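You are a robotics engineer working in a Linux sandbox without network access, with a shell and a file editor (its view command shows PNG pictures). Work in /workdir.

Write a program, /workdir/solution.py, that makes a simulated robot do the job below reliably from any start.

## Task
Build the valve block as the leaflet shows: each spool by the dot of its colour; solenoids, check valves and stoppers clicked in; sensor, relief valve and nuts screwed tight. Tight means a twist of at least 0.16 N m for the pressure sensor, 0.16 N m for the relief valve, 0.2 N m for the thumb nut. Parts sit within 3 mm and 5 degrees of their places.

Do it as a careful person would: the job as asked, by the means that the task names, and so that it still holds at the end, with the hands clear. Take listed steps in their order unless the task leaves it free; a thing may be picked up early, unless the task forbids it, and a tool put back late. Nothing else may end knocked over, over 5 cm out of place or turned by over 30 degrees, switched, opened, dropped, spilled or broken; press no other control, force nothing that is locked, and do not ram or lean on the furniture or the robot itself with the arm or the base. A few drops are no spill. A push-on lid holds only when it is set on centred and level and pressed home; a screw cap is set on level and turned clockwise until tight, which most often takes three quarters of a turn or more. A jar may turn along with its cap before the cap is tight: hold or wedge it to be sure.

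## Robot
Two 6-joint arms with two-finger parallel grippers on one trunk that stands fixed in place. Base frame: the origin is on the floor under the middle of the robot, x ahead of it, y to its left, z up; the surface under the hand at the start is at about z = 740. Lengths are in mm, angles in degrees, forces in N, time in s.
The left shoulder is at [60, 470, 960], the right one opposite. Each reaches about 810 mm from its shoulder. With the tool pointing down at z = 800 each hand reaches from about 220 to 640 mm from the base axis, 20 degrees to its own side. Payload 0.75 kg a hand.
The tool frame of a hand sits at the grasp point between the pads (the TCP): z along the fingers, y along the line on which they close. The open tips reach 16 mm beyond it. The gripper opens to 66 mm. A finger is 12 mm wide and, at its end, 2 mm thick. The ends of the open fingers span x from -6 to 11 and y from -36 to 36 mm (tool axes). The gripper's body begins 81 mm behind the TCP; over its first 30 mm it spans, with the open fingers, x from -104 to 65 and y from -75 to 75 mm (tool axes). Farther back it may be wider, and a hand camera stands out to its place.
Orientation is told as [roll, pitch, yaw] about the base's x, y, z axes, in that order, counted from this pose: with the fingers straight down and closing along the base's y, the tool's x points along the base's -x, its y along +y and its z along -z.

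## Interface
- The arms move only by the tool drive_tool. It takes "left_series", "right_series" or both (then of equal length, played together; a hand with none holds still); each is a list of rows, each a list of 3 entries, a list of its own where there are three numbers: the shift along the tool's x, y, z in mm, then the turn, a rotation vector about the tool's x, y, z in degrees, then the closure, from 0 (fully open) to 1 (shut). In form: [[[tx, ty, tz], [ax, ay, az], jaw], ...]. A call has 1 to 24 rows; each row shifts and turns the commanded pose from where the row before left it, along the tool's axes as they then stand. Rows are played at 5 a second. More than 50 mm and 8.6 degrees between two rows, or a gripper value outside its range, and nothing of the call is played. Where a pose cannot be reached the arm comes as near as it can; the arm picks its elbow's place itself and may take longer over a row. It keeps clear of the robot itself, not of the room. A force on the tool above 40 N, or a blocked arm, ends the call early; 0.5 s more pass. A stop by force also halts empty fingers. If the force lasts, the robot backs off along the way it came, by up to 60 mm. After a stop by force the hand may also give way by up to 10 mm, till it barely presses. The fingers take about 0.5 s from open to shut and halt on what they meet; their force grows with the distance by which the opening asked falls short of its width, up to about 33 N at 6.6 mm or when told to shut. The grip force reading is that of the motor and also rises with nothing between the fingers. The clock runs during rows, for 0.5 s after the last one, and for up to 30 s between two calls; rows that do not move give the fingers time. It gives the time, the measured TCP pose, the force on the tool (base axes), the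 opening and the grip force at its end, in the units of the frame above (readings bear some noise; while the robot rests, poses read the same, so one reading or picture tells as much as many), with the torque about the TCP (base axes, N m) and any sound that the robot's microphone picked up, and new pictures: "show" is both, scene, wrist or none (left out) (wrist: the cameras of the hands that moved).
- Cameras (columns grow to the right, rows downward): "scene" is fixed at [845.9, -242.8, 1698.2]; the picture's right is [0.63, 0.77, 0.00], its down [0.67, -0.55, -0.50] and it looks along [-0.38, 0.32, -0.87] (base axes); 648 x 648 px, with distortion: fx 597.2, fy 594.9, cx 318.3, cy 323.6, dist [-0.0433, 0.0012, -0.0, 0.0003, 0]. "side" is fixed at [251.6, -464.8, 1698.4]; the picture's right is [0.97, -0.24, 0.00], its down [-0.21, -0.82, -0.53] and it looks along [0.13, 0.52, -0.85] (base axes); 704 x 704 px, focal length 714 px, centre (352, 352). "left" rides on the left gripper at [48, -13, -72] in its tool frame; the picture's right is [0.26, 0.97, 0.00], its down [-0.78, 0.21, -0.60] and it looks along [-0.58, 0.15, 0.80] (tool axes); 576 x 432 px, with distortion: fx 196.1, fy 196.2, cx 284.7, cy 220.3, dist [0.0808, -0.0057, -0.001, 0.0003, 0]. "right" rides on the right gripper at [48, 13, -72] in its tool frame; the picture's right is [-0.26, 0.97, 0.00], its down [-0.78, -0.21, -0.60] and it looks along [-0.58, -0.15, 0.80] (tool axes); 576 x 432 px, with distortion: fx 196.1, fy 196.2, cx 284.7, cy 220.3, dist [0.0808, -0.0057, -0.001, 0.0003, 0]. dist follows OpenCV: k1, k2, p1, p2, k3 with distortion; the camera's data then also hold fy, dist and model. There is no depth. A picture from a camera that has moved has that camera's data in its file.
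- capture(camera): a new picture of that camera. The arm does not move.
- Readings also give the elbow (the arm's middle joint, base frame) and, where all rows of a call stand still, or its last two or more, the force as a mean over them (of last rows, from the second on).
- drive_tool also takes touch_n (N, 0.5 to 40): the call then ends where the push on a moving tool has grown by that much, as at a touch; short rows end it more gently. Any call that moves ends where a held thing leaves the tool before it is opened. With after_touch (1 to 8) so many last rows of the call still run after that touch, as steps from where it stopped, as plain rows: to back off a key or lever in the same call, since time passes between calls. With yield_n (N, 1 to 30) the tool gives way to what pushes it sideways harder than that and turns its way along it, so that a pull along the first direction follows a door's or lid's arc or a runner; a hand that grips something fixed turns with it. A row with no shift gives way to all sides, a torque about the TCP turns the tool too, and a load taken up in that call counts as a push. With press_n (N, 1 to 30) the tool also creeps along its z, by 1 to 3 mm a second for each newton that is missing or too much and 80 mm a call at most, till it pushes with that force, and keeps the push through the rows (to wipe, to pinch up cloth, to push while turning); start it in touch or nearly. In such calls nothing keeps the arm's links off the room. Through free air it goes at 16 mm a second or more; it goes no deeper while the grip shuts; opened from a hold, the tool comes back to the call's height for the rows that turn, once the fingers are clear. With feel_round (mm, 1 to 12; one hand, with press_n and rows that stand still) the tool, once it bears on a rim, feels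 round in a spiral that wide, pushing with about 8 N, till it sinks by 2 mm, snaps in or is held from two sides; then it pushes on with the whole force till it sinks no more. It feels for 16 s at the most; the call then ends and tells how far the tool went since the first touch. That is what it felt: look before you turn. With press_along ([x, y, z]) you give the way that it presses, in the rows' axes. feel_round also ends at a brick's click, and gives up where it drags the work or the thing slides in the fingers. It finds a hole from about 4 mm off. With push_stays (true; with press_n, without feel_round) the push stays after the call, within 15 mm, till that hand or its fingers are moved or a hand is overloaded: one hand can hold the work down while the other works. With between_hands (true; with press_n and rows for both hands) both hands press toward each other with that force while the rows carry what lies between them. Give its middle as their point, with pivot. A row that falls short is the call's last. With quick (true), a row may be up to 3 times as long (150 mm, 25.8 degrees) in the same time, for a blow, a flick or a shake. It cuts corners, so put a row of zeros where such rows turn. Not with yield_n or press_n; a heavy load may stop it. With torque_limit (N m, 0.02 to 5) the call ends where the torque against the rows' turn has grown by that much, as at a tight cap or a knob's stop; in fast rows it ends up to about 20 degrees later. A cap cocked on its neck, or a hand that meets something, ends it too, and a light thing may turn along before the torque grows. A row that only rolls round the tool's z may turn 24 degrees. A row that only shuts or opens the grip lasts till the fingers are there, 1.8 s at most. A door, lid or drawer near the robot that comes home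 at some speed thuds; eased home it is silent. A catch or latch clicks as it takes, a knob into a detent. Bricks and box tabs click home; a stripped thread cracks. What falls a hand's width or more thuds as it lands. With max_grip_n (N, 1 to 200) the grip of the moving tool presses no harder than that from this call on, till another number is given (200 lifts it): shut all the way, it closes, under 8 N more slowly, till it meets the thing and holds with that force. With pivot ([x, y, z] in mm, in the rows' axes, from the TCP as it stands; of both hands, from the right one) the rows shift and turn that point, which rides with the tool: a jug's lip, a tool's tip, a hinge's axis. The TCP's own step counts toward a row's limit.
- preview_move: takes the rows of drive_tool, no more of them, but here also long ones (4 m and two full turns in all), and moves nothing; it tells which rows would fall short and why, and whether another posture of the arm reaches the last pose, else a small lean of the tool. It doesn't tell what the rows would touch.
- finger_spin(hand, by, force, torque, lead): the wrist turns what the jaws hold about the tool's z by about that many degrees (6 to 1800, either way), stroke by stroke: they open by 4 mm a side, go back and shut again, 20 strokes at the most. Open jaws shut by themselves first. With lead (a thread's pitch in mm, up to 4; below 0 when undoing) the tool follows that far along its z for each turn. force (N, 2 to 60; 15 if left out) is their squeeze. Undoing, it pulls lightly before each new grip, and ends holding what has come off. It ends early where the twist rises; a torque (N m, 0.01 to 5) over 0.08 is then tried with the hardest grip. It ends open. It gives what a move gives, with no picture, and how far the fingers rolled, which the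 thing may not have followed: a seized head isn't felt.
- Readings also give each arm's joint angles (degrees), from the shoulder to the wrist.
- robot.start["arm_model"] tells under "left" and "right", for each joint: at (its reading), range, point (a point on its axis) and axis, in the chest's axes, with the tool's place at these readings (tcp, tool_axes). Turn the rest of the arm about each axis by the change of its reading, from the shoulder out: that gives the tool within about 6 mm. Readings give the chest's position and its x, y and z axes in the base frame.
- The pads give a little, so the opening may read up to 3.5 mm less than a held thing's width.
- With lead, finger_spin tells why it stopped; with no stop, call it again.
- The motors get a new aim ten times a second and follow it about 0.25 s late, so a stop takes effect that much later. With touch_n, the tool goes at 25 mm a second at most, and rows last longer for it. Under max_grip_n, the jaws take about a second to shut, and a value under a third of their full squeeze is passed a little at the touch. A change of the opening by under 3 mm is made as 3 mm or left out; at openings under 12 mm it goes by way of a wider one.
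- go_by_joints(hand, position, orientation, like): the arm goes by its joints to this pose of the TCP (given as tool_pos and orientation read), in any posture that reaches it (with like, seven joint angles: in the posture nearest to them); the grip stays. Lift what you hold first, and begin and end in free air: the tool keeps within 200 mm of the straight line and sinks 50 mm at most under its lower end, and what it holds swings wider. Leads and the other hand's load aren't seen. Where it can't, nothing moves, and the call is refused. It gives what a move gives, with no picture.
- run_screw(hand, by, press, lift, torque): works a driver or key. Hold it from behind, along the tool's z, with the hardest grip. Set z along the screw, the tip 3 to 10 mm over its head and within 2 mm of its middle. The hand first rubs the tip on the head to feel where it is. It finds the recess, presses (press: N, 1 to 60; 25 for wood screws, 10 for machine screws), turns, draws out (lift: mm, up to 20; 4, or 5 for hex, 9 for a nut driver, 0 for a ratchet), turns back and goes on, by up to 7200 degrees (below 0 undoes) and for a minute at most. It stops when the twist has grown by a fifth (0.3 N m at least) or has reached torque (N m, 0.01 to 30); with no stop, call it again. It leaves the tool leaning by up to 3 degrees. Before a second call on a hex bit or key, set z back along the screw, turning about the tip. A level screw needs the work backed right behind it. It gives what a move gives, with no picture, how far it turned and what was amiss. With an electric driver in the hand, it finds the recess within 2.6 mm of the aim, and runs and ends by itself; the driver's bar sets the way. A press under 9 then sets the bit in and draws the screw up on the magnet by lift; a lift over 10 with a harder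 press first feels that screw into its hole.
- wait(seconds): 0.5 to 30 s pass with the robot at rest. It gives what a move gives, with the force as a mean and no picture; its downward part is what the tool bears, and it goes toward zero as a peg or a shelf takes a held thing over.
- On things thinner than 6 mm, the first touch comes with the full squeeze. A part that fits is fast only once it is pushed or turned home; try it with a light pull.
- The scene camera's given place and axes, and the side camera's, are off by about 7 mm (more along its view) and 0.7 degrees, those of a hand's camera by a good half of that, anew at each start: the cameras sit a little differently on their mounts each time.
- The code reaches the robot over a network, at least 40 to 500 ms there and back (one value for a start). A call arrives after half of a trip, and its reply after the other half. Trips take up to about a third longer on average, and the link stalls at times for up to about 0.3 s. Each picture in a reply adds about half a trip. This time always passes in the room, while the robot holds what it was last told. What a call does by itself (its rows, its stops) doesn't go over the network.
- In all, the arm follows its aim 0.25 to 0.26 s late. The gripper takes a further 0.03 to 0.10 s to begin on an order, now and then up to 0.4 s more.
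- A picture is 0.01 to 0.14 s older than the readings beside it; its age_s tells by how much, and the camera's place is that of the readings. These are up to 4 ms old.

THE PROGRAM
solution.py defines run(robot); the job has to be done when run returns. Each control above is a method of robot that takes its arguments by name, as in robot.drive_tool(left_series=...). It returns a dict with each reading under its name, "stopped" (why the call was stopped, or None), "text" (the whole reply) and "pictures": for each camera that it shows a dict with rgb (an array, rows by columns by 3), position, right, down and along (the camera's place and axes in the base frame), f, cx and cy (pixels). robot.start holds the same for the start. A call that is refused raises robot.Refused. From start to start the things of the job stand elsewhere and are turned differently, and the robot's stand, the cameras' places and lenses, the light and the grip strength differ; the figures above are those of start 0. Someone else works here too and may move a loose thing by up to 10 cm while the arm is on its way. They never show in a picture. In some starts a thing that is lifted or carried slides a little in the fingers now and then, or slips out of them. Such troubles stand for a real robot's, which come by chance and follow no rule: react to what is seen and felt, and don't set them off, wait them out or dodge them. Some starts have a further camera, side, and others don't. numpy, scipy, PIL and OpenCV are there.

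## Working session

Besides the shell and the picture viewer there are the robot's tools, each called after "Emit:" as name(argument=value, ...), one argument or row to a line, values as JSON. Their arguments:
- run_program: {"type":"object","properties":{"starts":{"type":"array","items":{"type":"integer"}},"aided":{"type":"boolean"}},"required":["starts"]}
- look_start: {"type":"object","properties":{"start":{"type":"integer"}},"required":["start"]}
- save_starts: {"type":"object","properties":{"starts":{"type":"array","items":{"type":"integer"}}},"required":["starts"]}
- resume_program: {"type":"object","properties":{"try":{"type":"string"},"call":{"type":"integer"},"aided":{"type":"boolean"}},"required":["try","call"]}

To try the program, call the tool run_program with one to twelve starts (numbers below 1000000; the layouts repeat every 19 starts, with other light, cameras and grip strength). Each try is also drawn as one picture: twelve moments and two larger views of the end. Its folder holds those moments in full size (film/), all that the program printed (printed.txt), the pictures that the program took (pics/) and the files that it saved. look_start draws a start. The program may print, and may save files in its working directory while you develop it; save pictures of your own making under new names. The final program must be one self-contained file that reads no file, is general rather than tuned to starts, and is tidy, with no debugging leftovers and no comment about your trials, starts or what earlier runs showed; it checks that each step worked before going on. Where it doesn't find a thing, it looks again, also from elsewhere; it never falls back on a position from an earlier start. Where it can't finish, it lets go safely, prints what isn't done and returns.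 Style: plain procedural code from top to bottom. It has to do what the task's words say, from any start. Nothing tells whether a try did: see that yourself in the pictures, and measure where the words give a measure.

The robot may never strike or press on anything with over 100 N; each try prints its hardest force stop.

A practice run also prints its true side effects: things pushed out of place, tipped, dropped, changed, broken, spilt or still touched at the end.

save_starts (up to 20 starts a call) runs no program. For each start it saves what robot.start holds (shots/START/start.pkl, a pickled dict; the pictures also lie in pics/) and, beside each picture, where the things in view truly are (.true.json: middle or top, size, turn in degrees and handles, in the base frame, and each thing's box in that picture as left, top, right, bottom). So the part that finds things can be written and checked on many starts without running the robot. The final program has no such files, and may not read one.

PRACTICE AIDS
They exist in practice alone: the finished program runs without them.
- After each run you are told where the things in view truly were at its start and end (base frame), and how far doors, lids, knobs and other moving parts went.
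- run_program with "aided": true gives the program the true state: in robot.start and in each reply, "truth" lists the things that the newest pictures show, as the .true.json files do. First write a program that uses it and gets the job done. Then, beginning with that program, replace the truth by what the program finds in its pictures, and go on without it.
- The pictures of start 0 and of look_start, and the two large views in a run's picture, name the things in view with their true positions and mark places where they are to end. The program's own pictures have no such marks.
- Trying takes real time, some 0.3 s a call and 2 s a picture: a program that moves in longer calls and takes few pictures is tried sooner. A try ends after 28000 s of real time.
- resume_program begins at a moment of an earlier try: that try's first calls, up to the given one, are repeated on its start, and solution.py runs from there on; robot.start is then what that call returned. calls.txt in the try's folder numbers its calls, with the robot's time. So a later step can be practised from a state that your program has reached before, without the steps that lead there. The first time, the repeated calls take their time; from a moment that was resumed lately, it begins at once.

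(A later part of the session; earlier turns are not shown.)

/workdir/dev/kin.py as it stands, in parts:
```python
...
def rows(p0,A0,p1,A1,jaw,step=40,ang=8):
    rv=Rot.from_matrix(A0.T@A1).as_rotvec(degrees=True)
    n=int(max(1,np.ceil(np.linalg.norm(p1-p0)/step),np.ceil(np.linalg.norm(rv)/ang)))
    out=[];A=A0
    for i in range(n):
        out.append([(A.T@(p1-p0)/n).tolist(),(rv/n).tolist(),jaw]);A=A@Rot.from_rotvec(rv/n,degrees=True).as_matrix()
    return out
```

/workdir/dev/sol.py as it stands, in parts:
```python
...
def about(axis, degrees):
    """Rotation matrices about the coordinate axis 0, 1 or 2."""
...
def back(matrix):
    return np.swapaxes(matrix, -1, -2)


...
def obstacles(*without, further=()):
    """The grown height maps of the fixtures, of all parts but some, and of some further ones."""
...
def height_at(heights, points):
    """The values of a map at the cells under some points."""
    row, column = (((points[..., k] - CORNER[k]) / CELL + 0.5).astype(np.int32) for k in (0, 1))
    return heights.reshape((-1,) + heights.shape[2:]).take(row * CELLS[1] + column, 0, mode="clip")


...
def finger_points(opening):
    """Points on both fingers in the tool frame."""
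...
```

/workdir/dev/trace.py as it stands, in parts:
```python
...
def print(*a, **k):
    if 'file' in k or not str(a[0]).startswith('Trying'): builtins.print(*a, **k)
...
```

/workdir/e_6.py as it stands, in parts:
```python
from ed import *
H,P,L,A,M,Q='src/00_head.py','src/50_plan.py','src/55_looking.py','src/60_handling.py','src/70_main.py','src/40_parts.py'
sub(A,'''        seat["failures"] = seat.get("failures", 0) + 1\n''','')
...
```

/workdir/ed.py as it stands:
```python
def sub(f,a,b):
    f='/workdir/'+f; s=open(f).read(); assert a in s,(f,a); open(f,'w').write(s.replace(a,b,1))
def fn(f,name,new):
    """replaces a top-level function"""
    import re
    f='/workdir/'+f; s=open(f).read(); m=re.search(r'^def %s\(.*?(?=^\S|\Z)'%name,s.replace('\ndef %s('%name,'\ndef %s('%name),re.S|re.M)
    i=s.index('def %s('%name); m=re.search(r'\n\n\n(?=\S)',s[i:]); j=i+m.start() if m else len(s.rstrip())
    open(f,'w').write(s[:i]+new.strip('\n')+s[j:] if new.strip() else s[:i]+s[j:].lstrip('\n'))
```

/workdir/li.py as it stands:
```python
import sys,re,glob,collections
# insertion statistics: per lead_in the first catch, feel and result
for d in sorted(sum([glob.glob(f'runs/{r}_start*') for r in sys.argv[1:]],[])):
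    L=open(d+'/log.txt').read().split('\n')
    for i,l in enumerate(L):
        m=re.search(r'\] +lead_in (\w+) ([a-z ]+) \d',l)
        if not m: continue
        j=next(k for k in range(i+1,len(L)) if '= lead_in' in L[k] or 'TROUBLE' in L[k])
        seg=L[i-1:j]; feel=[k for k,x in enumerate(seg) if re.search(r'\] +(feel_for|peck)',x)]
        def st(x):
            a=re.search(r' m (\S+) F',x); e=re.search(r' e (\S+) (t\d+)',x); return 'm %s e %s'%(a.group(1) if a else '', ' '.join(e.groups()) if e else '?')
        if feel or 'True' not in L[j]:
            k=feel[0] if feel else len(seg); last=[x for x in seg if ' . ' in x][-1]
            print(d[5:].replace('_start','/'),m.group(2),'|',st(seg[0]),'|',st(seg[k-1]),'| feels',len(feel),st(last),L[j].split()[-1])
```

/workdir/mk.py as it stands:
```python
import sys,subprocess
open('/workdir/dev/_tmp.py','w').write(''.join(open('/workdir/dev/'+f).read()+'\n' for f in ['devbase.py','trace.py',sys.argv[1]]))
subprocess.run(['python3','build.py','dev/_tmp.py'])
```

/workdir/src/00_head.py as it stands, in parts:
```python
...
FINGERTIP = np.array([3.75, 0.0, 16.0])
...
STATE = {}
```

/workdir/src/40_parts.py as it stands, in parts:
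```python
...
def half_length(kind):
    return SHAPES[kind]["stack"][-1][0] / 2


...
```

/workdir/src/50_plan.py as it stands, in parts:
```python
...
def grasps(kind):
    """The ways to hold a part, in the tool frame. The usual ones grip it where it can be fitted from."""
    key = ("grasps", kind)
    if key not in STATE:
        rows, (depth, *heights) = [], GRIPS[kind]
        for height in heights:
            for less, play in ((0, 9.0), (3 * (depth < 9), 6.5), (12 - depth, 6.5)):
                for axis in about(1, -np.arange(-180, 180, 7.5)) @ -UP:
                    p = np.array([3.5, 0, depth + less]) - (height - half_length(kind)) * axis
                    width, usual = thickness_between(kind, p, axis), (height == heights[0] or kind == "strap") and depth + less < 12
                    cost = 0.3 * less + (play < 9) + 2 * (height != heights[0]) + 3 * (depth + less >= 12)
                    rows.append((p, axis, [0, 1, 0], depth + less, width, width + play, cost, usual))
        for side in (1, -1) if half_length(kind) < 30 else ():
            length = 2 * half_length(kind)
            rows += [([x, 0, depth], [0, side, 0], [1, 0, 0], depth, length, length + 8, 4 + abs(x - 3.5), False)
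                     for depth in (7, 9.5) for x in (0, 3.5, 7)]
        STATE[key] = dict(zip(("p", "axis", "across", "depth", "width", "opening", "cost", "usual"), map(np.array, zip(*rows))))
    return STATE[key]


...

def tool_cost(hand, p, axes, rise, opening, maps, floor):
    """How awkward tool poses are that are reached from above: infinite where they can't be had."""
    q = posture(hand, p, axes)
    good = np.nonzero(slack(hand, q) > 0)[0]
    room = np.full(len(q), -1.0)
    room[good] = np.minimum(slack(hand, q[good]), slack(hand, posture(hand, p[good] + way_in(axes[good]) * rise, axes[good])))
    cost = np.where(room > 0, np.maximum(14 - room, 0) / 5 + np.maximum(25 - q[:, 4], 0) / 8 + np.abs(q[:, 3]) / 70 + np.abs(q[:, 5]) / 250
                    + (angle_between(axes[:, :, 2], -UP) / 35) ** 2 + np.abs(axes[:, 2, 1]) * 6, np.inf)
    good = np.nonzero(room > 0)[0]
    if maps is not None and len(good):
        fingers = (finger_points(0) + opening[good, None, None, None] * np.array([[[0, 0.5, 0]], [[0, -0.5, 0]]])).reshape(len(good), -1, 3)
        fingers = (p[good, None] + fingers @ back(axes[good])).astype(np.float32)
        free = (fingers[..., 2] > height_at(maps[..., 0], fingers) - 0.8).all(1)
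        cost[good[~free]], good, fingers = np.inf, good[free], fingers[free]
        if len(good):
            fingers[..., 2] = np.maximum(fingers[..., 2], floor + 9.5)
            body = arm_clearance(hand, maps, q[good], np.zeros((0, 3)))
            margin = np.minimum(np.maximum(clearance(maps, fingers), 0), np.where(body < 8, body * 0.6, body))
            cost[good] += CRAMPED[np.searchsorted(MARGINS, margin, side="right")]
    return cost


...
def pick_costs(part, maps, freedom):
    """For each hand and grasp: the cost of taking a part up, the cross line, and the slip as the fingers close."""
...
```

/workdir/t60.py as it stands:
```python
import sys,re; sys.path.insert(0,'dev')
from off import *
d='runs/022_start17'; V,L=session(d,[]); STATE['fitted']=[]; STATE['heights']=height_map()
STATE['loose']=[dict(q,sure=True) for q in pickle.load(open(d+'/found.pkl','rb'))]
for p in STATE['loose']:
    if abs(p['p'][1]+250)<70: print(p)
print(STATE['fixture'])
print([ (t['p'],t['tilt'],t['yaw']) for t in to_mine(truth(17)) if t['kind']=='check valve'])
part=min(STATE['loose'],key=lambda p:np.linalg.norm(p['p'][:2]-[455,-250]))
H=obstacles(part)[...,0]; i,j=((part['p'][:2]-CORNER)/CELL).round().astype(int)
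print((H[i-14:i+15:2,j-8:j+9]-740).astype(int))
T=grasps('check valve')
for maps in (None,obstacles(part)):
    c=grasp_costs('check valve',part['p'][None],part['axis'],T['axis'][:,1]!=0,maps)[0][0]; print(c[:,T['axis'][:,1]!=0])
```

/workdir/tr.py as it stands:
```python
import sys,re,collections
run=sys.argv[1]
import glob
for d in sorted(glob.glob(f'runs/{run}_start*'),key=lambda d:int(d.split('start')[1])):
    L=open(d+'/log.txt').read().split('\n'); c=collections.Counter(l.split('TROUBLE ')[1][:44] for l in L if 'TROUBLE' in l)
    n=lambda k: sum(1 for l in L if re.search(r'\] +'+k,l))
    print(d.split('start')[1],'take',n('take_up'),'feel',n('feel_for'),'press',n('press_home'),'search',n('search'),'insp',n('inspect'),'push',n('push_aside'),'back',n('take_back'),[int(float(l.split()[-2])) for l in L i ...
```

```bash
cd /workdir && cat > e_7.py <<'E'
from ed import *
H,P,L,A,M,Q='src/00_head.py','src/50_plan.py','src/55_looking.py','src/60_handling.py','src/70_main.py','src/40_parts.py'
sub(P,'''depth, length, length + 8, 4 + abs(x - 3.5), False)
                     for depth in (7, 9.5) for x in (0, 3.5, 7)]''','''depth, length, length + 8, 4 + abs(x - 3.5) + 3 * (depth > 10), False)
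                     for depth in (7, 9.5, 11.5) for x in (0, 2, 3.5, 5, 7)]''')
E
python3 e_7.py; python3 build.py; cat >> t60.py <<'E'
rng=np.random.default_rng(0); R=[]
for k in range(16):
    q=dict(part,p=np.array([455.9,-249.4,747.5])+rng.normal(size=3)*.8,axis=about(2,rng.normal()*3)@about(1,-10)@np.array([1.,0,0]))
    R.append(pick_costs(q,obstacles(part),2)[0].min())
print(np.round(R,1))
E
python3 t60.py | tail -1; grep -n -B3 -A32 "^def calibrate()" src/30_fixtures.py
```

```text
[13.1 13.7  inf  inf 14.9  inf  inf  inf 14.  13.9 13.5 14.7 13.   inf  inf 13.1]
194-    return True
195-
196-
197:def calibrate():
198-    """Fits the arms' joint and camera errors and the fixtures' places to all sightings."""
199-    cameras, names = list(STATE["camera error"]), list(STATE["fixture"])
200-    x = np.concatenate([ARM[hand]["error"] for hand in SIDE] + [STATE["camera error"][c] for c in cameras]
201-                       + [STATE["fixture"][n] for n in names])
202-    first = 24 + 6 * len(cameras)
203-    spread = np.concatenate([[1.5, 1.0, 1.0, 4, 3, 4, 5, 5, 5, 0.4, 0.4, 0.4]] * 2
204-                            + [[8, 8, 10, 0.7, 0.7, 0.7]] * len(cameras) + [[200, 200, 1.0, 20]] * len(names))
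205-    expected = np.append(np.zeros(first), x[first:])
206-    expected[first + 2::4] = [TABLE_Z + FIXTURES[n]["top"] for n in names]
207-
208-    def misses(x):
209-        out = []
210-        for seen in STATE["sightings"]:
211-            if seen["camera"] in SIDE:
212-                at = 12 * list(SIDE).index(seen["camera"])
213-                p, axes = camera_pose(seen["camera"], seen["read"], x[:, at:at + 12])
214-            else:
215-                at = 24 + 6 * cameras.index(seen["camera"])
216-                p, axes = seen["told"][0] + x[:, at:at + 3], turn(x[:, at + 3:at + 6]) @ seen["told"][1]
217-            pose = x[:, first + 4 * names.index(seen["fixture"]):][:, :4]
218-            frame = about(2, pose[:, 3])
219-            miss = np.hstack([p - pose[:, :3] - apply(frame, seen["p"]), turn_vector(axes @ back(frame @ seen["axes"]))])
220-            out.append(miss @ seen["weight"].T)
221-        return np.stack(out, 1)
222-
223-    for scale in (1e3, 30, 10, 5, 4, 4):
224-        miss = misses(x + np.vstack([np.zeros(len(x)), np.eye(len(x)) * 0.01]))
225-        slope = (miss[1:] - miss[0]).reshape(len(x), -1).T / 0.01
226-        weight = np.repeat(1 / (1 + (miss[0] ** 2).sum(1) / scale ** 2), 6)
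227-        information = slope.T @ (slope * weight[:, None]) + np.diag(spread ** -2.0)
228-        x = x - np.linalg.solve(information, slope.T @ (weight * miss[0].ravel()) + (x - expected) / spread ** 2)
229-    for k, hand in enumerate(SIDE):
```

```bash
cd /workdir && cat > e_7.py <<'E'
from ed import *
H,P,L,A,M,Q='src/00_head.py','src/50_plan.py','src/55_looking.py','src/60_handling.py','src/70_main.py','src/40_parts.py'
sub(P,'''        fingers = (finger_points(0) + opening[good, None, None, None] * np.array([[[0, 0.5, 0]], [[0, -0.5, 0]]])).reshape(len(good), -1, 3)
        fingers = (p[good, None] + fingers @ back(axes[good])).astype(np.float32)
        free = (fingers[..., 2] > height_at(maps[..., 0], fingers) - 0.8).all(1)
        cost[good[~free]], good, fingers = np.inf, good[free], fingers[free]
        if len(good):
            fingers[..., 2] = np.maximum(fingers[..., 2], floor + 9.5)
''','''        good, fingers, free = good, *fingers_free(p[good], axes[good], opening[good], maps, 1.2)
        cost[good[~free]], good = np.inf, good[free]
        if len(good):
            fingers, free = fingers_free(p[good], axes[good], opening[good], maps, 0.0)
            cost[good[~free]] += 6
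            fingers[..., 2] = np.maximum(fingers[..., 2], floor + 9.5)
'''.replace('good, fingers, free = good, *fingers_free(p[good], axes[good], opening[good], maps, 1.2)','free = fingers_free(p[good], axes[good], opening[good], maps, 1.2)[1]'))
sub(P,'def tool_cost(','''def fingers_free(p, axes, opening, maps, slimmer):
    """Points on the fingers, made slimmer by some mm at their edges, in many tool poses, and whether they meet nothing."""
    points = finger_points(0)
    points[..., 0] -= np.clip(points[..., 0] - FINGERTIP[0], -slimmer, slimmer)
    points = (points + opening[:, None, None, None] * np.array([[[0, 0.5, 0]], [[0, -0.5, 0]]])).reshape(len(p), -1, 3)
    points = (p[:, None] + points @ back(axes)).astype(np.float32)
    return points, (points[..., 2] > height_at(maps[..., 0], points) - 0.8).all(1)


def tool_cost(''')
E
python3 e_7.py; python3 build.py; python3 t60.py | tail -1;  timeout 500 python3 t59.py '021_*' '022_*'
```

```text
[13.1 13.7  inf  inf 14.9  inf 21.8  inf 14.  13.9 13.5 14.7 13.   inf  inf 13.1]
12 19s 18 18 //
0 20s 18 18 stop@[547, 54] l-23 3/12> | //
16 16s 18 18 //
13 18s 18 18 // | sens@[571, -87] r60 15/21
6 16s 18 18 //
2 21s 18 18 sole@[553, -38] r60* 3/19> | // | sens@[528, -150] r45 10/15
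1 15s 18 18 sole@[607, 25] l-120*[15  0] 10/38> | //
11 16s 18 18 // | sole@[294, 360] l60 4/18 | sens@[520, -41] r128 9/27> | chec@[299, -161] r60 6/16
10 28s 18 18 sens@[538, -87] rE* 3/21> | //
14 15s 18 18 // | reli@[571, 61] l60 9/15
15 21s 18 18 // | stop@[465, -150] r-82*[-43   0] 10/36>
3 23s 18 18 stop@[643, 35] l-53*[  0 -21] 11/34> | // | stop@[587, 41] r-53 11/25
4 24s 18 18 // | sole@[298, 240] l60 8/15 | sole@[528, 83] r45 14/19
5 27s 18 18 chec@[423, 32] lE* 5/22> | // | sens@[573, 13] l60 9/13 | stop@[260, 133] l60 7/11
17 107s 17 18 insp | insp | insp | insp | // | insp | insp | insp | insp | insp | insp | insp | insp | insp | insp | insp | insp | insp | insp | insp
7 33s 18 18 PUSH solenoid [616. -10. 754.] by [ 0. 65.  0.] with right relief valve cost 18.2 | //
8 18s 18 18 //
9 21s 18 18 // | sole@[613, 258] l-75* 10/30>
```

```bash
cd /workdir && cat > e_7.py <<'E'
from ed import *
H,P,L,A,M,Q='src/00_head.py','src/50_plan.py','src/55_looking.py','src/60_handling.py','src/70_main.py','src/40_parts.py'
fn(P,'fingers_free','')
sub(P,'''        free = fingers_free(p[good], axes[good], opening[good], maps, 1.2)[1]
        cost[good[~free]], good = np.inf, good[free]
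        if len(good):
            fingers, free = fingers_free(p[good], axes[good], opening[good], maps, 0.0)
            cost[good[~free]] += 6
''','''        fingers = (finger_points(0) + opening[good, None, None, None] * np.array([[[0, 0.5, 0]], [[0, -0.5, 0]]])).reshape(len(good), -1, 3)
        fingers = (p[good, None] + fingers @ back(axes[good])).astype(np.float32)
        free = (fingers[..., 2] > height_at(maps[..., 0], fingers) - 0.8).all(1)
        cost[good[~free]], good, fingers = np.inf, good[free], fingers[free]
        if len(good):
''')
s=open(P).read(); i=s.index('        for side in (1, -1) if half_length(kind) < 30'); j=s.index('        STATE[key] = dict(zip(("p"')
open(P,'w').write(s[:i]+'''        length = 2 * half_length(kind)
        for side, lean, depth, x in product((1, -1) if length < 60 else (), (0, 10, -10), (7, 9.5, 11.5), (0, 2, 3.5, 5, 7)):
            cost = 4 + abs(x - 3.5) + 3 * (depth > 10) + abs(lean) / 5
            rows.append(([x, 0, depth], about(0, lean)[:, 1] * side, [1, 0, 0], depth, length, length + 8 + abs(lean) / 10, cost, False))
'''+s[j:])
E
python3 e_7.py; python3 build.py; python3 t60.py | tail -1
```

```text
[11.4 11.4 13.  13.5 12.9 12.2 13.7 12.  11.4 13.5 12.2 14.7 12.3 12.  12.  12. ]
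```

```bash
cd /workdir && timeout 500 python3 t59.py '022_start17' '022_start5' '022_start10' '021_start13' && python3 mk.py e0.py && python3 -c "import ast;ast.parse(open('solution.py').read())"
```

```text
5 24s 18 18 // | sens@[573, 13] l60 9/13 | stop@[260, 133] l60 7/11
10 25s 18 18 sens@[538, -87] rE* 3/21> | //
13 16s 18 18 //
17 102s 17 18 insp | insp | insp | insp | // | insp | insp | insp | insp | insp | insp | insp | insp | insp | insp | insp | insp | insp | insp | insp
```

Emit:
run_program(
  starts=[0,2,3,4,6,7,11,13,14,15,17,18],
  aided=true,
)

```text
start 0: the program ran to its end; ended at 1769 s after 736 calls; force stops 1, the hardest at 54 N; side effects: none; picture: runs/023_start0/film.png
truly, at the start (base frame, mm): red spool middle [460.0, 346.0, 768.0], turned -90.0 degrees; blue spool middle [609.0, 486.0, 764.0], turned -44.0 degrees; red spool middle [485.0, 253.0, 764.0], turned -166.0 degrees; blue spool middle [460.0, 404.0, 768.0], turned -90.0 degrees; oil strainer middle [553.0, 138.0, 763.0], turned -94.0 degrees; retaining strap middle [320.0, 100.0, 758.0], turned -90.0 degrees; shift solenoid middle [675.0, 340.0, 754.0], turned -20.0 degrees; shift solenoid middle [277.0, 328.0, 754.0], turned 5.0 degrees; shift solenoid middle [353.0, 258.0, 754.0], turned 97.0 degrees; shift solenoid middle [597.0, 97.0, 754.0], turned -82.0 degrees; check valve middle [363.0, -65.0, 748.0], turned -12.0 degrees; port stopper middle [542.0, 52.0, 751.0], turned -148.0 degrees; thumb nut middle [305.0, -83.0, 753.0], turned -144.0 degrees; check valve middle [357.0, -234.0, 748.0], turned -83.0 degrees; port stopper middle [344.0, -133.0, 751.0], turned -49.0 degrees; thumb nut middle [351.0, -300.0, 753.0], turned -10.0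 degrees
truly, at the end (base frame, mm): red spool middle [467.0, 78.0, 784.0], turned -119.0 degrees; blue spool middle [467.0, 122.0, 784.0], turned -82.0 degrees; red spool middle [467.0, 166.0, 784.0], turned 172.0 degrees; blue spool middle [467.0, 34.0, 784.0], turned 100.0 degrees; oil strainer middle [417.0, 190.0, 784.0], turned -55.0 degrees; retaining strap middle [467.0, 100.0, 840.0], turned -90.0 degrees; shift solenoid middle [467.0, 166.0, 820.0], turned 135.0 degrees; shift solenoid middle [467.0, 78.0, 820.0], turned 53.0 degrees; shift solenoid middle [467.0, 122.0, 820.0], turned 81.0 degrees; shift solenoid middle [467.0, 34.0, 820.0], turned 78.0 degrees; check valve middle [417.0, 154.0, 793.0], turned -121.0 degrees; port stopper middle [417.0, 118.0, 798.0], turned -148.0 degrees; thumb nut middle [467.0, 4.0, 857.0], turned -124.0 degrees; check valve middle [417.0, 46.0, 793.0], turned -85.0 degrees; port stopper middle [417.0, 82.0, 798.0], turned 116.0 degrees; thumb nut middle [467.0, 196.0, 857.0], turned 98.0 degrees
The valve block is built.

start 2: the program ran to its end; ended at 1338 s after 402 calls; force stops 0; side effects: none; picture: runs/023_start2/film.png
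truly, at the start (base frame, mm): red spool middle [377.0, 124.0, 764.0], turned -147.0 degrees; blue spool middle [346.0, 316.0, 764.0], turned -95.0 degrees; red spool middle [362.0, 9.0, 764.0], turned -95.0 degrees; blue spool middle [277.0, 120.0, 764.0], turned 116.0 degrees; oil strainer middle [277.0, -314.0, 763.0], turned 135.0 degrees; retaining strap middle [320.0, -100.0, 758.0], turned -90.0 degrees; shift solenoid middle [539.0, 329.0, 754.0], turned 47.0 degrees; shift solenoid middle [329.0, 134.0, 754.0], turned 102.0 degrees; shift solenoid middle [598.0, -138.0, 754.0], turned 9.0 degrees; shift solenoid middle [556.0, -43.0, 754.0], turned -116.0 degrees; check valve middle [371.0, -250.0, 748.0], turned -98.0 degrees; port stopper middle [319.0, -362.0, 751.0], turned 158.0 degrees; thumb nut middle [489.0, -444.0, 769.0], turned 170.0 degrees; check valve middle [304.0, -244.0, 748.0], turned 11.0 degrees; port stopper middle [362.0, -425.0, 751.0], turned 135.0 degrees; thumb nut middle [519.0, -496.0, 769.0], turned 130.0 degrees
truly, at the end (base frame, mm): red spool middle [467.0, -34.0, 784.0], turned -155.0 degrees; blue spool middle [467.0, -166.0, 784.0], turned 34.0 degrees; red spool middle [467.0, -122.0, 784.0], turned -118.0 degrees; blue spool middle [467.0, -78.0, 784.0], turned 95.0 degrees; oil strainer middle [277.0, -314.0, 763.0], turned 135.0 degrees; retaining strap middle [320.0, -100.0, 758.0], turned -90.0 degrees; shift solenoid middle [467.0, -78.0, 820.0], turned -127.0 degrees; shift solenoid middle [467.0, -34.0, 820.0], turned 86.0 degrees; shift solenoid middle [467.0, -166.0, 820.0], turned -49.0 degrees; shift solenoid middle [300.0, -574.0, 772.0], turned -13.0 degrees; check valve middle [371.0, -250.0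, 748.0], turned -98.0 degrees; port stopper middle [319.0, -362.0, 751.0], turned 158.0 degrees; thumb nut middle [489.0, -444.0, 769.0], turned 170.0 degrees; check valve middle [304.0, -244.0, 748.0], turned 11.0 degrees; port stopper middle [362.0, -425.0, 751.0], turned 135.0 degrees; thumb nut middle [519.0, -496.0, 769.0], turned 130.0 degrees
Not done: solenoid, strap, nut, nut, strainer, sensor, relief valve, check valve, check valve, stopper, stopper

start 3: the program ran to its end; ended at 1793 s after 673 calls; force stops 0; side effects: none; picture: runs/023_start3/film.png
truly, at the start (base frame, mm): red spool middle [356.0, 313.0, 764.0], turned -62.0 degrees; blue spool middle [485.0, 544.0, 764.0], turned -15.0 degrees; red spool middle [304.0, 273.0, 764.0], turned 112.0 degrees; blue spool middle [428.0, 545.0, 764.0], turned -6.0 degrees; oil strainer middle [612.0, 284.0, 763.0], turned 47.0 degrees; retaining strap middle [370.0, 150.0, 758.0], turned -90.0 degrees; shift solenoid middle [441.0, 631.0, 754.0], turned 91.0 degrees; shift solenoid middle [633.0, 129.0, 754.0], turned -51.0 degrees; shift solenoid middle [427.0, 315.0, 757.0], turned 104.0 degrees; shift solenoid middle [450.0, 456.0, 754.0], turned 140.0 degrees; check valve middle [462.0, -15.0, 748.0], turned 104.0 degrees; port stopper middle [578.0, 32.0, 751.0], turned -22.0 degrees; thumb nut middle [444.0, -57.0, 753.0], turned -19.0 degrees; check valve middle [375.0, -122.0, 748.0], turned -54.0 degrees; port stopper middle [634.0, 26.0, 751.0], turned -88.0 degrees; thumb nut middle [555.0, -210.0, 769.0], turned -164.0 degrees
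truly, at the end (base frame, mm): red spool middle [517.0, 216.0, 784.0], turned -122.0 degrees; blue spool middle [517.0, 84.0, 784.0], turned -74.0 degrees; red spool middle [517.0, 128.0, 784.0], turned 111.0 degrees; blue spool middle [517.0, 172.0, 784.0], turned -48.0 degrees; oil strainer middle [467.0, 240.0, 784.0], turned 32.0 degrees; retaining strap middle [517.0, 150.0, 840.0], turned -90.0 degrees; shift solenoid middle [517.0, 172.0, 820.0], turned -129.0 degrees; shift solenoid middle [517.0, 84.0, 820.0], turned -65.0 degrees; shift solenoid middle [517.0, 216.0, 820.0], turned 90.0 degrees; shift solenoid middle [517.0, 128.0, 820.0], turned -172.0 degrees; check valve middle [467.0, 96.0, 793.0], turned 107.0 degrees; port stopper middle [467.0, 132.0, 798.0], turned -30.0 degrees; thumb nut middle [517.0, 54.0, 857.0], turned -19.0 degrees; check valve middle [467.0, 204.0, 793.0], turned -125.0 degrees; port stopper middle [467.0, 168.0, 798.0], turned 103.0 degrees; thumb nut middle [517.0, 246.0, 857.0], turned -117.0 degrees
The valve block is built.

start 4: the program ran to its end; ended at 1542 s after 578 calls; force stops 0; side effects: none; picture: runs/023_start4/film.png
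truly, at the start (base frame, mm): red spool middle [272.0, 103.0, 764.0], turned -126.0 degrees; blue spool middle [424.0, 271.0, 764.0], turned 86.0 degrees; red spool middle [346.0, 5.0, 764.0], turned -130.0 degrees; blue spool middle [203.0, 75.0, 764.0], turned -33.0 degrees; oil strainer middle [559.0, -85.0, 763.0], turned -75.0 degrees; retaining strap middle [270.0, -150.0, 758.0], turned -90.0 degrees; shift solenoid middle [293.0, 239.0, 754.0], turned -166.0 degrees; shift solenoid middle [523.0, 78.0, 754.0], turned -124.0 degrees; shift solenoid middle [533.0, 165.0, 754.0], turned 161.0 degrees; shift solenoid middle [519.0, -33.0, 754.0], turned -70.0 degrees; check valve middle [369.0, -412.0, 748.0], turned 75.0 degrees; port stopper middle [641.0, -456.0, 751.0], turned -108.0 degrees; thumb nut middle [504.0, -291.0, 753.0], turned -134.0 degrees; check valve middle [374.0, -476.0, 748.0], turned 86.0 degrees; port stopper middle [292.0, -391.0, 751.0], turned -116.0 degrees; thumb nut middle [428.0, -491.0, 769.0], turned -41.0 degrees
truly, at the end (base frame, mm): red spool middle [417.0, -84.0, 784.0], turned 99.0 degrees; blue spool middle [417.0, -216.0, 784.0], turned 79.0 degrees; red spool middle [417.0, -172.0, 784.0], turned -155.0 degrees; blue spool middle [417.0, -128.0, 784.0], turned 28.0 degrees; oil strainer middle [367.0, -60.0, 784.0], turned -54.0 degrees; retaining strap middle [417.0, -150.0, 840.0], turned -90.0 degrees; shift solenoid middle [417.0, -172.0, 820.0], turned 142.0 degrees; shift solenoid middle [417.0, -216.0, 820.0], turned -78.0 degrees; shift solenoid middle [417.0, -84.0, 820.0], turned 88.0 degrees; shift solenoid middle [417.0, -128.0, 820.0], turned 63.0 degrees; check valve middle [367.0, -204.0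, 794.0], turned 102.0 degrees; port stopper middle [367.0, -132.0, 798.0], turned -62.0 degrees; thumb nut middle [417.0, -54.0, 857.0], turned -131.0 degrees; check valve middle [367.0, -96.0, 794.0], turned -168.0 degrees; port stopper middle [367.0, -168.0, 798.0], turned -122.0 degrees; thumb nut middle [417.0, -246.0, 857.0], turned -32.0 degrees
The valve block is built.

start 6: the program ran to its end; ended at 1406 s after 578 calls; force stops 1, the hardest at 40 N; side effects: none; picture: runs/023_start6/film.png
truly, at the start (base frame, mm): red spool middle [353.0, 356.0, 764.0], turned -17.0 degrees; blue spool middle [372.0, 556.0, 764.0], turned -135.0 degrees; red spool middle [388.0, 295.0, 764.0], turned -86.0 degrees; blue spool middle [361.0, 409.0, 764.0], turned 171.0 degrees; oil strainer middle [590.0, -241.0, 763.0], turned 7.0 degrees; retaining strap middle [320.0, 100.0, 758.0], turned -90.0 degrees; shift solenoid middle [367.0, 231.0, 754.0], turned 88.0 degrees; shift solenoid middle [581.0, 360.0, 754.0], turned -48.0 degrees; shift solenoid middle [584.0, 302.0, 754.0], turned -31.0 degrees; shift solenoid middle [314.0, 284.0, 754.0], turned 77.0 degrees; check valve middle [458.0, -130.0, 759.0], turned -90.0 degrees; port stopper middle [338.0, -223.0, 751.0], turned -70.0 degrees; thumb nut middle [396.0, -126.0, 753.0], turned -20.0 degrees; check valve middle [416.0, -214.0, 748.0], turned -135.0 degrees; port stopper middle [702.0, -274.0, 751.0], turned -106.0 degrees; thumb nut middle [555.0, -338.0, 753.0], turned 18.0 degrees
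truly, at the end (base frame, mm): red spool middle [467.0, 78.0, 784.0], turned -37.0 degrees; blue spool middle [467.0, 122.0, 784.0], turned 172.0 degrees; oil strainer middle [417.0, 190.0, 784.0], turned 113.0 degrees; retaining strap middle [467.0, 100.0, 840.0], turned -90.0 degrees; shift solenoid middle [467.0, 78.0, 820.0], turned 92.0 degrees; shift solenoid middle [467.0, 166.0, 820.0], turned 135.0 degrees; shift solenoid middle [467.0, 122.0, 820.0], turned 166.0 degrees; shift solenoid middle [467.0, 34.0, 820.0], turned 68.0 degrees; check valve middle [417.0, 154.0, 794.0], turned -166.0 degrees; port stopper middle [417.0, 82.0, 798.0], turned 80.0 degrees; thumb nut middle [467.0, 4.0, 857.0], turned -35.0 degrees; check valve middle [417.0, 46.0, 794.0], turned 139.0 degrees; port stopper middle [417.0, 118.0, 798.0], turned -70.0 degrees; thumb nut middle [467.0, 196.0, 857.0], turned -48.0 degrees; pressure sensor middle [417.0, 190.0, 815.0], turned -127.0 degrees; relief valve middle [417.0, 10.0, 803.0], turned 167.0 degrees
The valve block is built.

start 7: the program ran to its end; ended at 1292 s after 440 calls; force stops 0; side effects: none; picture: runs/023_start7/film.png
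truly, at the start (base frame, mm): red spool middle [394.0, 100.0, 764.0], turned -50.0 degrees; blue spool middle [368.0, 393.0, 764.0], turned 112.0 degrees; red spool middle [336.0, 183.0, 764.0], turned 121.0 degrees; blue spool middle [437.0, 148.0, 764.0], turned -3.0 degrees; oil strainer middle [398.0, -191.0, 763.0], turned 37.0 degrees; retaining strap middle [370.0, -50.0, 758.0], turned -90.0 degrees; shift solenoid middle [334.0, 103.0, 754.0], turned 151.0 degrees; shift solenoid middle [611.0, -12.0, 754.0], turned -48.0 degrees; shift solenoid middle [619.0, -160.0, 754.0], turned -137.0 degrees; shift solenoid middle [625.0, 370.0, 754.0], turned 86.0 degrees; check valve middle [306.0, -176.0, 748.0], turned 150.0 degrees; port stopper middle [671.0, -258.0, 751.0], turned -118.0 degrees; thumb nut middle [467.0, -337.0, 753.0], turned -24.0 degrees; check valve middle [378.0, -304.0, 748.0], turned -79.0 degrees; port stopper middle [546.0, -200.0, 755.0], turned 142.0 degrees; thumb nut middle [592.0, -438.0, 769.0], turned 104.0 degrees
truly, at the end (base frame, mm): red spool middle [517.0, -72.0, 784.0], turned -72.0 degrees; blue spool middle [517.0, -116.0, 784.0], turned -19.0 degrees; red spool middle [517.0, 16.0, 784.0], turned 100.0 degrees; blue spool middle [517.0, -28.0, 784.0], turned 107.0 degrees; oil strainer middle [467.0, 40.0, 784.0], turned 82.0 degrees; retaining strap middle [517.0, -50.0, 840.0], turned -90.0 degrees; shift solenoid middle [517.0, 16.0, 820.0], turned 102.0 degrees; shift solenoid middle [517.0, -72.0, 820.0], turned -63.0 degrees; shift solenoid middle [517.0, -116.0, 820.0], turned -73.0 degrees; shift solenoid middle [517.0, -28.0, 820.0], turned 101.0 degrees; check valve middle [306.0, -176.0, 748.0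], turned 150.0 degrees; port stopper middle [671.0, -258.0, 751.0], turned -118.0 degrees; thumb nut middle [517.0, 46.0, 857.0], turned 170.0 degrees; check valve middle [378.0, -304.0, 748.0], turned -79.0 degrees; port stopper middle [546.0, -200.0, 755.0], turned 142.0 degrees; thumb nut middle [517.0, -146.0, 857.0], turned 119.0 degrees
Not done: sensor, relief valve, check valve, check valve, stopper, stopper

start 11: the program ran to its end; ended at 1740 s after 706 calls; force stops 2, the hardest at 49 N; side effects: none; picture: runs/023_start11/film.png
truly, at the start (base frame, mm): red spool middle [355.0, 233.0, 764.0], turned 95.0 degrees; blue spool middle [460.0, 462.0, 768.0], turned -90.0 degrees; red spool middle [469.0, 242.0, 760.0], turned 72.0 degrees; blue spool middle [414.0, 472.0, 764.0], turned 36.0 degrees; oil strainer middle [635.0, 148.0, 763.0], turned 77.0 degrees; retaining strap middle [320.0, 100.0, 758.0], turned -90.0 degrees; shift solenoid middle [469.0, 588.0, 754.0], turned -18.0 degrees; shift solenoid middle [294.0, 282.0, 754.0], turned -9.0 degrees; shift solenoid middle [571.0, 155.0, 754.0], turned 97.0 degrees; shift solenoid middle [292.0, 364.0, 754.0], turned 102.0 degrees; check valve middle [354.0, -107.0, 748.0], turned 115.0 degrees; port stopper middle [624.0, -95.0, 751.0], turned -15.0 degrees; thumb nut middle [418.0, -345.0, 753.0], turned 163.0 degrees; check valve middle [303.0, -159.0, 748.0], turned 73.0 degrees; port stopper middle [400.0, -120.0, 751.0], turned -164.0 degrees; thumb nut middle [605.0, -260.0, 753.0], turned 168.0 degrees
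truly, at the end (base frame, mm): red spool middle [467.0, 78.0, 784.0], turned 89.0 degrees; blue spool middle [467.0, 34.0, 784.0], turned -140.0 degrees; blue spool middle [467.0, 122.0, 784.0], turned -5.0 degrees; oil strainer middle [417.0, 190.0, 784.0], turned 71.0 degrees; retaining strap middle [467.0, 100.0, 840.0], turned -90.0 degrees; shift solenoid middle [467.0, 166.0, 820.0], turned 92.0 degrees; shift solenoid middle [467.0, 122.0, 820.0], turned -141.0 degrees; shift solenoid middle [467.0, 34.0, 820.0], turned 69.0 degrees; shift solenoid middle [467.0, 78.0, 820.0], turned -123.0 degrees; check valve middle [417.0, 154.0, 793.0], turned -140.0 degrees; port stopper middle [417.0, 82.0, 798.0], turned 0.0 degrees; thumb nut middle [467.0, 196.0, 857.0], turned 66.0 degrees; check valve middle [417.0, 46.0, 793.0], turned -126.0 degrees; port stopper middle [417.0, 118.0, 798.0], turned -169.0 degrees; thumb nut middle [467.0, 4.0, 857.0], turned 163.0 degrees; pressure sensor middle [417.0, 190.0, 815.0], turned -109.0 degrees
The valve block is built.

start 13: the program ran to its end; ended at 1324 s after 563 calls; force stops 0; side effects: none; picture: runs/023_start13/film.png
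truly, at the start (base frame, mm): red spool middle [275.0, 31.0, 764.0], turned -162.0 degrees; blue spool middle [426.0, 191.0, 764.0], turned -174.0 degrees; red spool middle [271.0, -99.0, 764.0], turned -114.0 degrees; blue spool middle [274.0, 91.0, 764.0], turned -143.0 degrees; oil strainer middle [566.0, -171.0, 763.0], turned 45.0 degrees; retaining strap middle [320.0, -200.0, 758.0], turned -90.0 degrees; shift solenoid middle [373.0, 259.0, 754.0], turned -98.0 degrees; shift solenoid middle [638.0, 138.0, 754.0], turned 136.0 degrees; shift solenoid middle [280.0, -30.0, 754.0], turned 140.0 degrees; shift solenoid middle [337.0, 48.0, 754.0], turned -40.0 degrees; check valve middle [286.0, -348.0, 748.0], turned -92.0 degrees; port stopper middle [275.0, -443.0, 751.0], turned -170.0 degrees; thumb nut middle [580.0, -388.0, 753.0], turned 4.0 degrees; check valve middle [268.0, -507.0, 748.0], turned -23.0 degrees; port stopper middle [354.0, -452.0, 751.0], turned 126.0 degrees; thumb nut middle [607.0, -321.0, 753.0], turned -130.0 degrees
truly, at the end (base frame, mm): red spool middle [467.0, -222.0, 784.0], turned 160.0 degrees; blue spool middle [467.0, -266.0, 784.0], turned -18.0 degrees; red spool middle [467.0, -134.0, 784.0], turned -90.0 degrees; blue spool middle [467.0, -178.0, 784.0], turned -172.0 degrees; oil strainer middle [417.0, -110.0, 784.0], turned 47.0 degrees; retaining strap middle [467.0, -200.0, 840.0], turned -90.0 degrees; shift solenoid middle [467.0, -178.0, 820.0], turned -148.0 degrees; shift solenoid middle [467.0, -134.0, 820.0], turned 99.0 degrees; shift solenoid middle [467.0, -222.0, 820.0], turned -90.0 degrees; shift solenoid middle [467.0, -266.0, 820.0], turned 95.0 degrees; check valve middle [417.0,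 -254.0, 793.0], turned 123.0 degrees; port stopper middle [417.0, -182.0, 798.0], turned -162.0 degrees; thumb nut middle [467.0, -296.0, 857.0], turned -1.0 degrees; check valve middle [417.0, -146.0, 793.0], turned -82.0 degrees; port stopper middle [417.0, -218.0, 798.0], turned 126.0 degrees; thumb nut middle [467.0, -104.0, 857.0], turned -121.0 degrees
The valve block is built.

start 14: the program ran to its end; ended at 1112 s after 428 calls; force stops 0; side effects: none; picture: runs/023_start14/film.png
truly, at the start (base frame, mm): red spool middle [460.0, 346.0, 768.0], turned -90.0 degrees; blue spool middle [471.0, 515.0, 764.0], turned -11.0 degrees; red spool middle [375.0, 292.0, 764.0], turned 34.0 degrees; blue spool middle [383.0, 365.0, 764.0], turned -171.0 degrees; oil strainer middle [578.0, -207.0, 763.0], turned 162.0 degrees; retaining strap middle [320.0, 100.0, 758.0], turned -90.0 degrees; shift solenoid middle [360.0, 441.0, 754.0], turned 126.0 degrees; shift solenoid middle [312.0, 356.0, 754.0], turned 33.0 degrees; shift solenoid middle [530.0, 174.0, 757.0], turned 23.0 degrees; shift solenoid middle [303.0, 271.0, 754.0], turned -32.0 degrees; check valve middle [416.0, -134.0, 748.0], turned -42.0 degrees; port stopper middle [360.0, -124.0, 751.0], turned -81.0 degrees; thumb nut middle [418.0, -303.0, 753.0], turned 3.0 degrees; check valve middle [458.0, -178.0, 759.0], turned -90.0 degrees; port stopper middle [520.0, -337.0, 751.0], turned -137.0 degrees; thumb nut middle [306.0, -172.0, 753.0], turned 174.0 degrees
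truly, at the end (base frame, mm): red spool middle [467.0, 166.0, 784.0], turned -126.0 degrees; blue spool middle [467.0, 122.0, 784.0], turned -58.0 degrees; red spool middle [467.0, 78.0, 784.0], turned 20.0 degrees; blue spool middle [467.0, 34.0, 784.0], turned 127.0 degrees; oil strainer middle [578.0, -207.0, 763.0], turned 162.0 degrees; retaining strap middle [320.0, 100.0, 758.0], turned -90.0 degrees; shift solenoid middle [55.0, 182.0, 60.0], turned -8.0 degrees; shift solenoid middle [467.0, 78.0, 820.0], turned 61.0 degrees; shift solenoid middle [467.0, 166.0, 820.0], turned -80.0 degrees; shift solenoid middle [467.0, 122.0, 820.0], turned -178.0 degrees; check valve middle [416.0, -134.0, 748.0], turned -42.0 degrees; port stopper middle [360.0, -124.0, 751.0], turned -81.0 degrees; thumb nut middle [418.0, -303.0, 753.0], turned 3.0 degrees; check valve middle [458.0, -178.0, 759.0], turned -90.0 degrees; port stopper middle [520.0, -337.0, 751.0], turned -137.0 degrees; thumb nut middle [306.0, -172.0, 753.0], turned 174.0 degrees
Not done: solenoid, strap, nut, nut, strainer, sensor, relief valve, check valve, check valve, stopper, stopper

start 15: the program ran to its end; ended at 1294 s after 527 calls; force stops 0; side effects: none; picture: runs/023_start15/film.png
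truly, at the start (base frame, mm): red spool middle [273.0, 271.0, 764.0], turned -98.0 degrees; blue spool middle [389.0, 370.0, 764.0], turned -138.0 degrees; red spool middle [366.0, 119.0, 764.0], turned 28.0 degrees; blue spool middle [423.0, 292.0, 764.0], turned 131.0 degrees; oil strainer middle [366.0, -181.0, 763.0], turned -94.0 degrees; retaining strap middle [320.0, 0.0, 758.0], turned -90.0 degrees; shift solenoid middle [635.0, 182.0, 754.0], turned 26.0 degrees; shift solenoid middle [537.0, 423.0, 754.0], turned 53.0 degrees; shift solenoid middle [290.0, 161.0, 754.0], turned -136.0 degrees; shift solenoid middle [621.0, 371.0, 754.0], turned -37.0 degrees; check valve middle [608.0, -36.0, 748.0], turned -128.0 degrees; port stopper middle [260.0, -235.0, 751.0], turned 145.0 degrees; thumb nut middle [603.0, -97.0, 753.0], turned 94.0 degrees; check valve middle [458.0, -278.0, 759.0], turned -90.0 degrees; port stopper middle [455.0, -150.0, 752.0], turned 147.0 degrees; thumb nut middle [331.0, -223.0, 753.0], turned -27.0 degrees
truly, at the end (base frame, mm): red spool middle [467.0, -22.0, 784.0], turned 3.0 degrees; oil strainer middle [472.0, 619.0, 763.0], turned 11.0 degrees; retaining strap middle [362.0, 96.0, 744.0], turned -88.0 degrees; shift solenoid middle [467.0, -22.0, 820.0], turned 102.0 degrees; shift solenoid middle [467.0, -66.0, 820.0], turned -43.0 degrees; shift solenoid middle [467.0, 22.0, 820.0], turned -172.0 degrees; shift solenoid middle [467.0, 66.0, 820.0], turned 102.0 degrees; check valve middle [380.0, -265.0, 748.0], turned 18.0 degrees; port stopper middle [260.0, -235.0, 751.0], turned 145.0 degrees; thumb nut middle [346.0, 365.0, 753.0], turned 153.0 degrees; check valve middle [458.0, -278.0, 759.0],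 turned -90.0 degrees; port stopper middle [490.0, -475.0, 751.0], turned 56.0 degrees; thumb nut middle [331.0, -223.0, 753.0], turned -27.0 degrees; pressure sensor middle [447.0, -422.0, 753.0], turned 144.0 degrees; relief valve middle [592.0, -286.0, 752.0], turned -109.0 degrees
Not done: strap, nut, nut, strainer, sensor, relief valve, check valve, check valve, stopper, stopper

start 17: the program ran to its end; ended at 1484 s after 604 calls; force stops 0; side effects: none; picture: runs/023_start17/film.png
truly, at the start (base frame, mm): red spool middle [351.0, 111.0, 764.0], turned -116.0 degrees; blue spool middle [554.0, 317.0, 764.0], turned 138.0 degrees; red spool middle [392.0, 97.0, 764.0], turned 19.0 degrees; blue spool middle [269.0, 163.0, 764.0], turned 166.0 degrees; oil strainer middle [348.0, -399.0, 763.0], turned 4.0 degrees; retaining strap middle [320.0, -100.0, 758.0], turned -90.0 degrees; shift solenoid middle [273.0, 68.0, 754.0], turned -86.0 degrees; shift solenoid middle [668.0, 111.0, 754.0], turned -4.0 degrees; shift solenoid middle [300.0, 328.0, 754.0], turned 7.0 degrees; shift solenoid middle [624.0, 195.0, 754.0], turned -32.0 degrees; check valve middle [455.0, -250.0, 748.0], turned -131.0 degrees; port stopper middle [614.0, -352.0, 751.0], turned 102.0 degrees; thumb nut middle [503.0, -346.0, 769.0], turned 64.0 degrees; check valve middle [567.0, -371.0, 748.0], turned 41.0 degrees; port stopper middle [303.0, -277.0, 751.0], turned 69.0 degrees; thumb nut middle [508.0, -535.0, 753.0], turned 82.0 degrees
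truly, at the end (base frame, mm): red spool middle [467.0, -122.0, 784.0], turned -139.0 degrees; blue spool middle [467.0, -166.0, 784.0], turned 12.0 degrees; red spool middle [467.0, -34.0, 784.0], turned 4.0 degrees; blue spool middle [467.0, -78.0, 784.0], turned 137.0 degrees; oil strainer middle [417.0, -10.0, 784.0], turned 19.0 degrees; retaining strap middle [467.0, -100.0, 840.0], turned -90.0 degrees; shift solenoid middle [467.0, -166.0, 820.0], turned -91.0 degrees; shift solenoid middle [467.0, -122.0, 820.0], turned -78.0 degrees; shift solenoid middle [467.0, -78.0, 820.0], turned 18.0 degrees; shift solenoid middle [467.0, -34.0, 820.0], turned 78.0 degrees; check valve middle [417.0, -46.0, 793.0], turned -167.0 degrees; port stopper middle [417.0, -82.0, 798.0], turned 93.0 degrees; thumb nut middle [467.0, -4.0, 857.0], turned 80.0 degrees; check valve middle [417.0, -154.0, 793.0], turned 109.0 degrees; port stopper middle [417.0, -118.0, 798.0], turned 40.0 degrees; thumb nut middle [467.0, -196.0, 857.0], turned 108.0 degrees
The valve block is built.

start 18: the program ran to its end; ended at 2182 s after 926 calls; force stops 1, the hardest at 40 N; side effects: none; picture: runs/023_start18/film.png
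truly, at the start (base frame, mm): red spool middle [424.0, 386.0, 764.0], turned -100.0 degrees; blue spool middle [353.0, 355.0, 764.0], turned 9.0 degrees; red spool middle [368.0, 274.0, 764.0], turned -62.0 degrees; blue spool middle [460.0, 404.0, 768.0], turned -90.0 degrees; oil strainer middle [472.0, -364.0, 763.0], turned 60.0 degrees; retaining strap middle [320.0, 100.0, 758.0], turned -90.0 degrees; shift solenoid middle [386.0, 548.0, 754.0], turned -52.0 degrees; shift solenoid middle [625.0, 357.0, 754.0], turned -79.0 degrees; shift solenoid middle [572.0, 145.0, 754.0], turned -14.0 degrees; shift solenoid middle [583.0, -1.0, 754.0], turned -64.0 degrees; check valve middle [350.0, -43.0, 748.0], turned 71.0 degrees; port stopper middle [263.0, -215.0, 751.0], turned -160.0 degrees; thumb nut middle [372.0, -175.0, 753.0], turned 147.0 degrees; check valve middle [458.0, -178.0, 759.0], turned -90.0 degrees; port stopper middle [431.0, -333.0, 750.0], turned 48.0 degrees; thumb nut middle [604.0, -197.0, 753.0], turned -176.0 degrees
truly, at the end (base frame, mm): red spool middle [467.0, 166.0, 784.0], turned -173.0 degrees; blue spool middle [467.0, 122.0, 784.0], turned -5.0 degrees; red spool middle [467.0, 78.0, 784.0], turned -77.0 degrees; blue spool middle [467.0, 34.0, 784.0], turned -131.0 degrees; oil strainer middle [417.0, 190.0, 784.0], turned -8.0 degrees; retaining strap middle [467.0, 100.0, 840.0], turned -90.0 degrees; shift solenoid middle [467.0, 78.0, 820.0], turned 60.0 degrees; shift solenoid middle [467.0, 166.0, 820.0], turned 71.0 degrees; shift solenoid middle [467.0, 122.0, 820.0], turned 87.0 degrees; shift solenoid middle [467.0, 34.0, 820.0], turned -142.0 degrees; check valve middle [417.0, 46.0, 793.0], turned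 176.0 degrees; port stopper middle [417.0, 82.0, 798.0], turned 91.0 degrees; thumb nut middle [467.0, 4.0, 857.0], turned 132.0 degrees; check valve middle [417.0, 154.0, 793.0], turned 28.0 degrees; port stopper middle [417.0, 118.0, 798.0], turned -4.0 degrees; thumb nut middle [467.0, 196.0, 857.0], turned -143.0 degrees
The valve block is built.
```

```bash
cd /workdir; python3 tr.py 023; python3 li.py 023 | cut -c1-170 | head -40
```

```text
0 take 29 feel 0 press 2 search 3 insp 0 push 0 back 0 [2197, 2205, 1087, 1080] {'the arm was stopped on its way: stopped in r': 3, 'the solenoid slipped in the fingers': 1, 'the nut slipped in the fingers': 1}
2 take 9 feel 1 press 0 search 45 insp 0 push 0 back 0 [] {'the arm was stopped on its way: stopped in r': 1}
3 take 25 feel 1 press 3 search 2 insp 1 push 0 back 0 [2227, 2197, 1080, 1065] {'the arm was stopped on its way: stopped in r': 1}
4 take 24 feel 1 press 0 search 2 insp 0 push 0 back 0 [2190, 2197, 1087, 1087] {'the arm was stopped on its way: stopped in r': 2}
6 take 20 feel 1 press 0 search 0 insp 0 push 0 back 0 [2287, 2205, 1087, 1080] {}
7 take 17 feel 1 press 0 search 1 insp 4 push 2 back 0 [2205, 2302, 0, 0, 0, 0, 0, 0, 0, 0, 0, 0, 0, 0, 0, 0, 0, 0, 0, 0, 0, 0, 0, 0, 0] {'the blue spool slipped in the fingers': 1, 'the way leads out of reach': 23}
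11 take 23 feel 0 press 3 search 3 insp 0 push 0 back 0 [2242, 2190, 1080, 1087] {'the arm was stopped on its way: stopped in r': 2, 'the stopper did not go in': 1}
13 take 23 feel 0 press 2 search 0 insp 0 push 0 back 0 [2182, 2190, 1087, 1087] {}
14 take 9 feel 1 press 0 search 6 insp 0 push 0 back 0 [] {'the arm was stopped on its way: stopped in r': 39}
15 take 33 feel 0 press 0 search 3 insp 1 push 1 back 0 [] {'the red spool slipped in the fingers': 1, 'the arm was stopped on its way: stopped in r': 2, 'the fingers missed the strap': 1, 'the fingers did not get down beside the stra': 1}
17 take 25 feel 0 press 0 search 1 insp 0 push 0 back 0 [2205, 2362, 1087, 1080] {'the fingers did not get down beside the chec': 1}
18 take 27 feel 0 press 3 search 1 insp 0 push 0 back 0 [2347, 2190, 1072, 1087] {'the solenoid slipped in the fingers': 1, 'the stopper did not go in': 3}
023/11 stopper | m 1.2,-1.1,1.8 e 2.8,5.1,-0.8 t8 | m 1.0,1.8,4.7 e 2.9,4.2,0.3 t2 | feels 0 m 1.0,1.8,4.7 e 2.9,4.2,0.3 t2 False
023/14 solenoid | m 0.7,0.9,-0.3 e 0.3,-1.9,-1.7 t5 | m 0.6,-0.9,4.6 e -0.6,-1.1,-0.7 t5 | feels 1 m 0.7,-1.9,2.0 e -0.6,-1.7,-0.2 t0 True
023/18 stopper | m -2.9,5.6,7.0 e -4.2,1.1,-7.1 t10 | m -0.3,1.4,6.6 e -10.9,-2.5,-1.8 t64 | feels 0 m -0.3,1.4,6.6 e -10.9,-2.5,-1.8 t64 False
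023/18 stopper | m -1.4,4.7,4.5 e -4.6,-3.8,-4.6 t15 | m -1.1,2.3,5.0 e -11.2,-4.4,0.9 t50 | feels 0 m -1.1,2.3,5.0 e -11.2,-4.4,0.9 t50 False
023/18 stopper | m 1.5,-0.0,-0.1 e -9.6,0.0,-2.9 t4 | m 1.8,-1.6,4.7 e -16.1,-0.3,2.3 t41 | feels 0 m 1.8,-1.6,4.7 e -16.1,-0.3,2.3 t41 False
023/2 solenoid | m -1.8,-0.2,-1.3 e 0.9,0.1,-1.7 t2 | m 0.7,-0.8,5.1 e 0.3,-0.1,-1.1 t2 | feels 1 m 1.5,-1.3,1.8 e 0.0,0.4,-0.0 t0 True
023/3 solenoid | m -1.1,-4.8,1.5 e 0.1,-0.2,-1.5 t2 | m 0.8,0.5,4.5 e -0.9,-0.6,-0.5 t1 | feels 1 m 0.9,0.1,2.5 e -0.5,-0.9,-0.6 t0 True
023/4 red spool | m 1.1,0.3,-1.1 e -0.1,2.8,-3.9 t12 | m 1.0,-2.5,10.4 e -0.8,0.9,-3.0 t7 | feels 1 m 0.0,0.1,-1.4 e 0.4,-1.3,-2.7 t1 True
023/6 solenoid | m -1.1,-1.2,0.7 e 2.1,2.2,-0.6 t4 | m 0.5,-1.5,4.4 e 1.6,2.6,-0.4 t4 | feels 1 m -0.0,-0.2,1.7 e 1.5,2.2,0.2 t0 True
023/7 solenoid | m -2.1,-1.3,-0.7 e 1.0,0.2,-4.3 t1 | m 1.0,-0.5,8.0 e 0.1,0.6,-4.1 t2 | feels 1 m 0.3,-0.7,5.5 e 0.0,1.0,-3.5 t0 True
```

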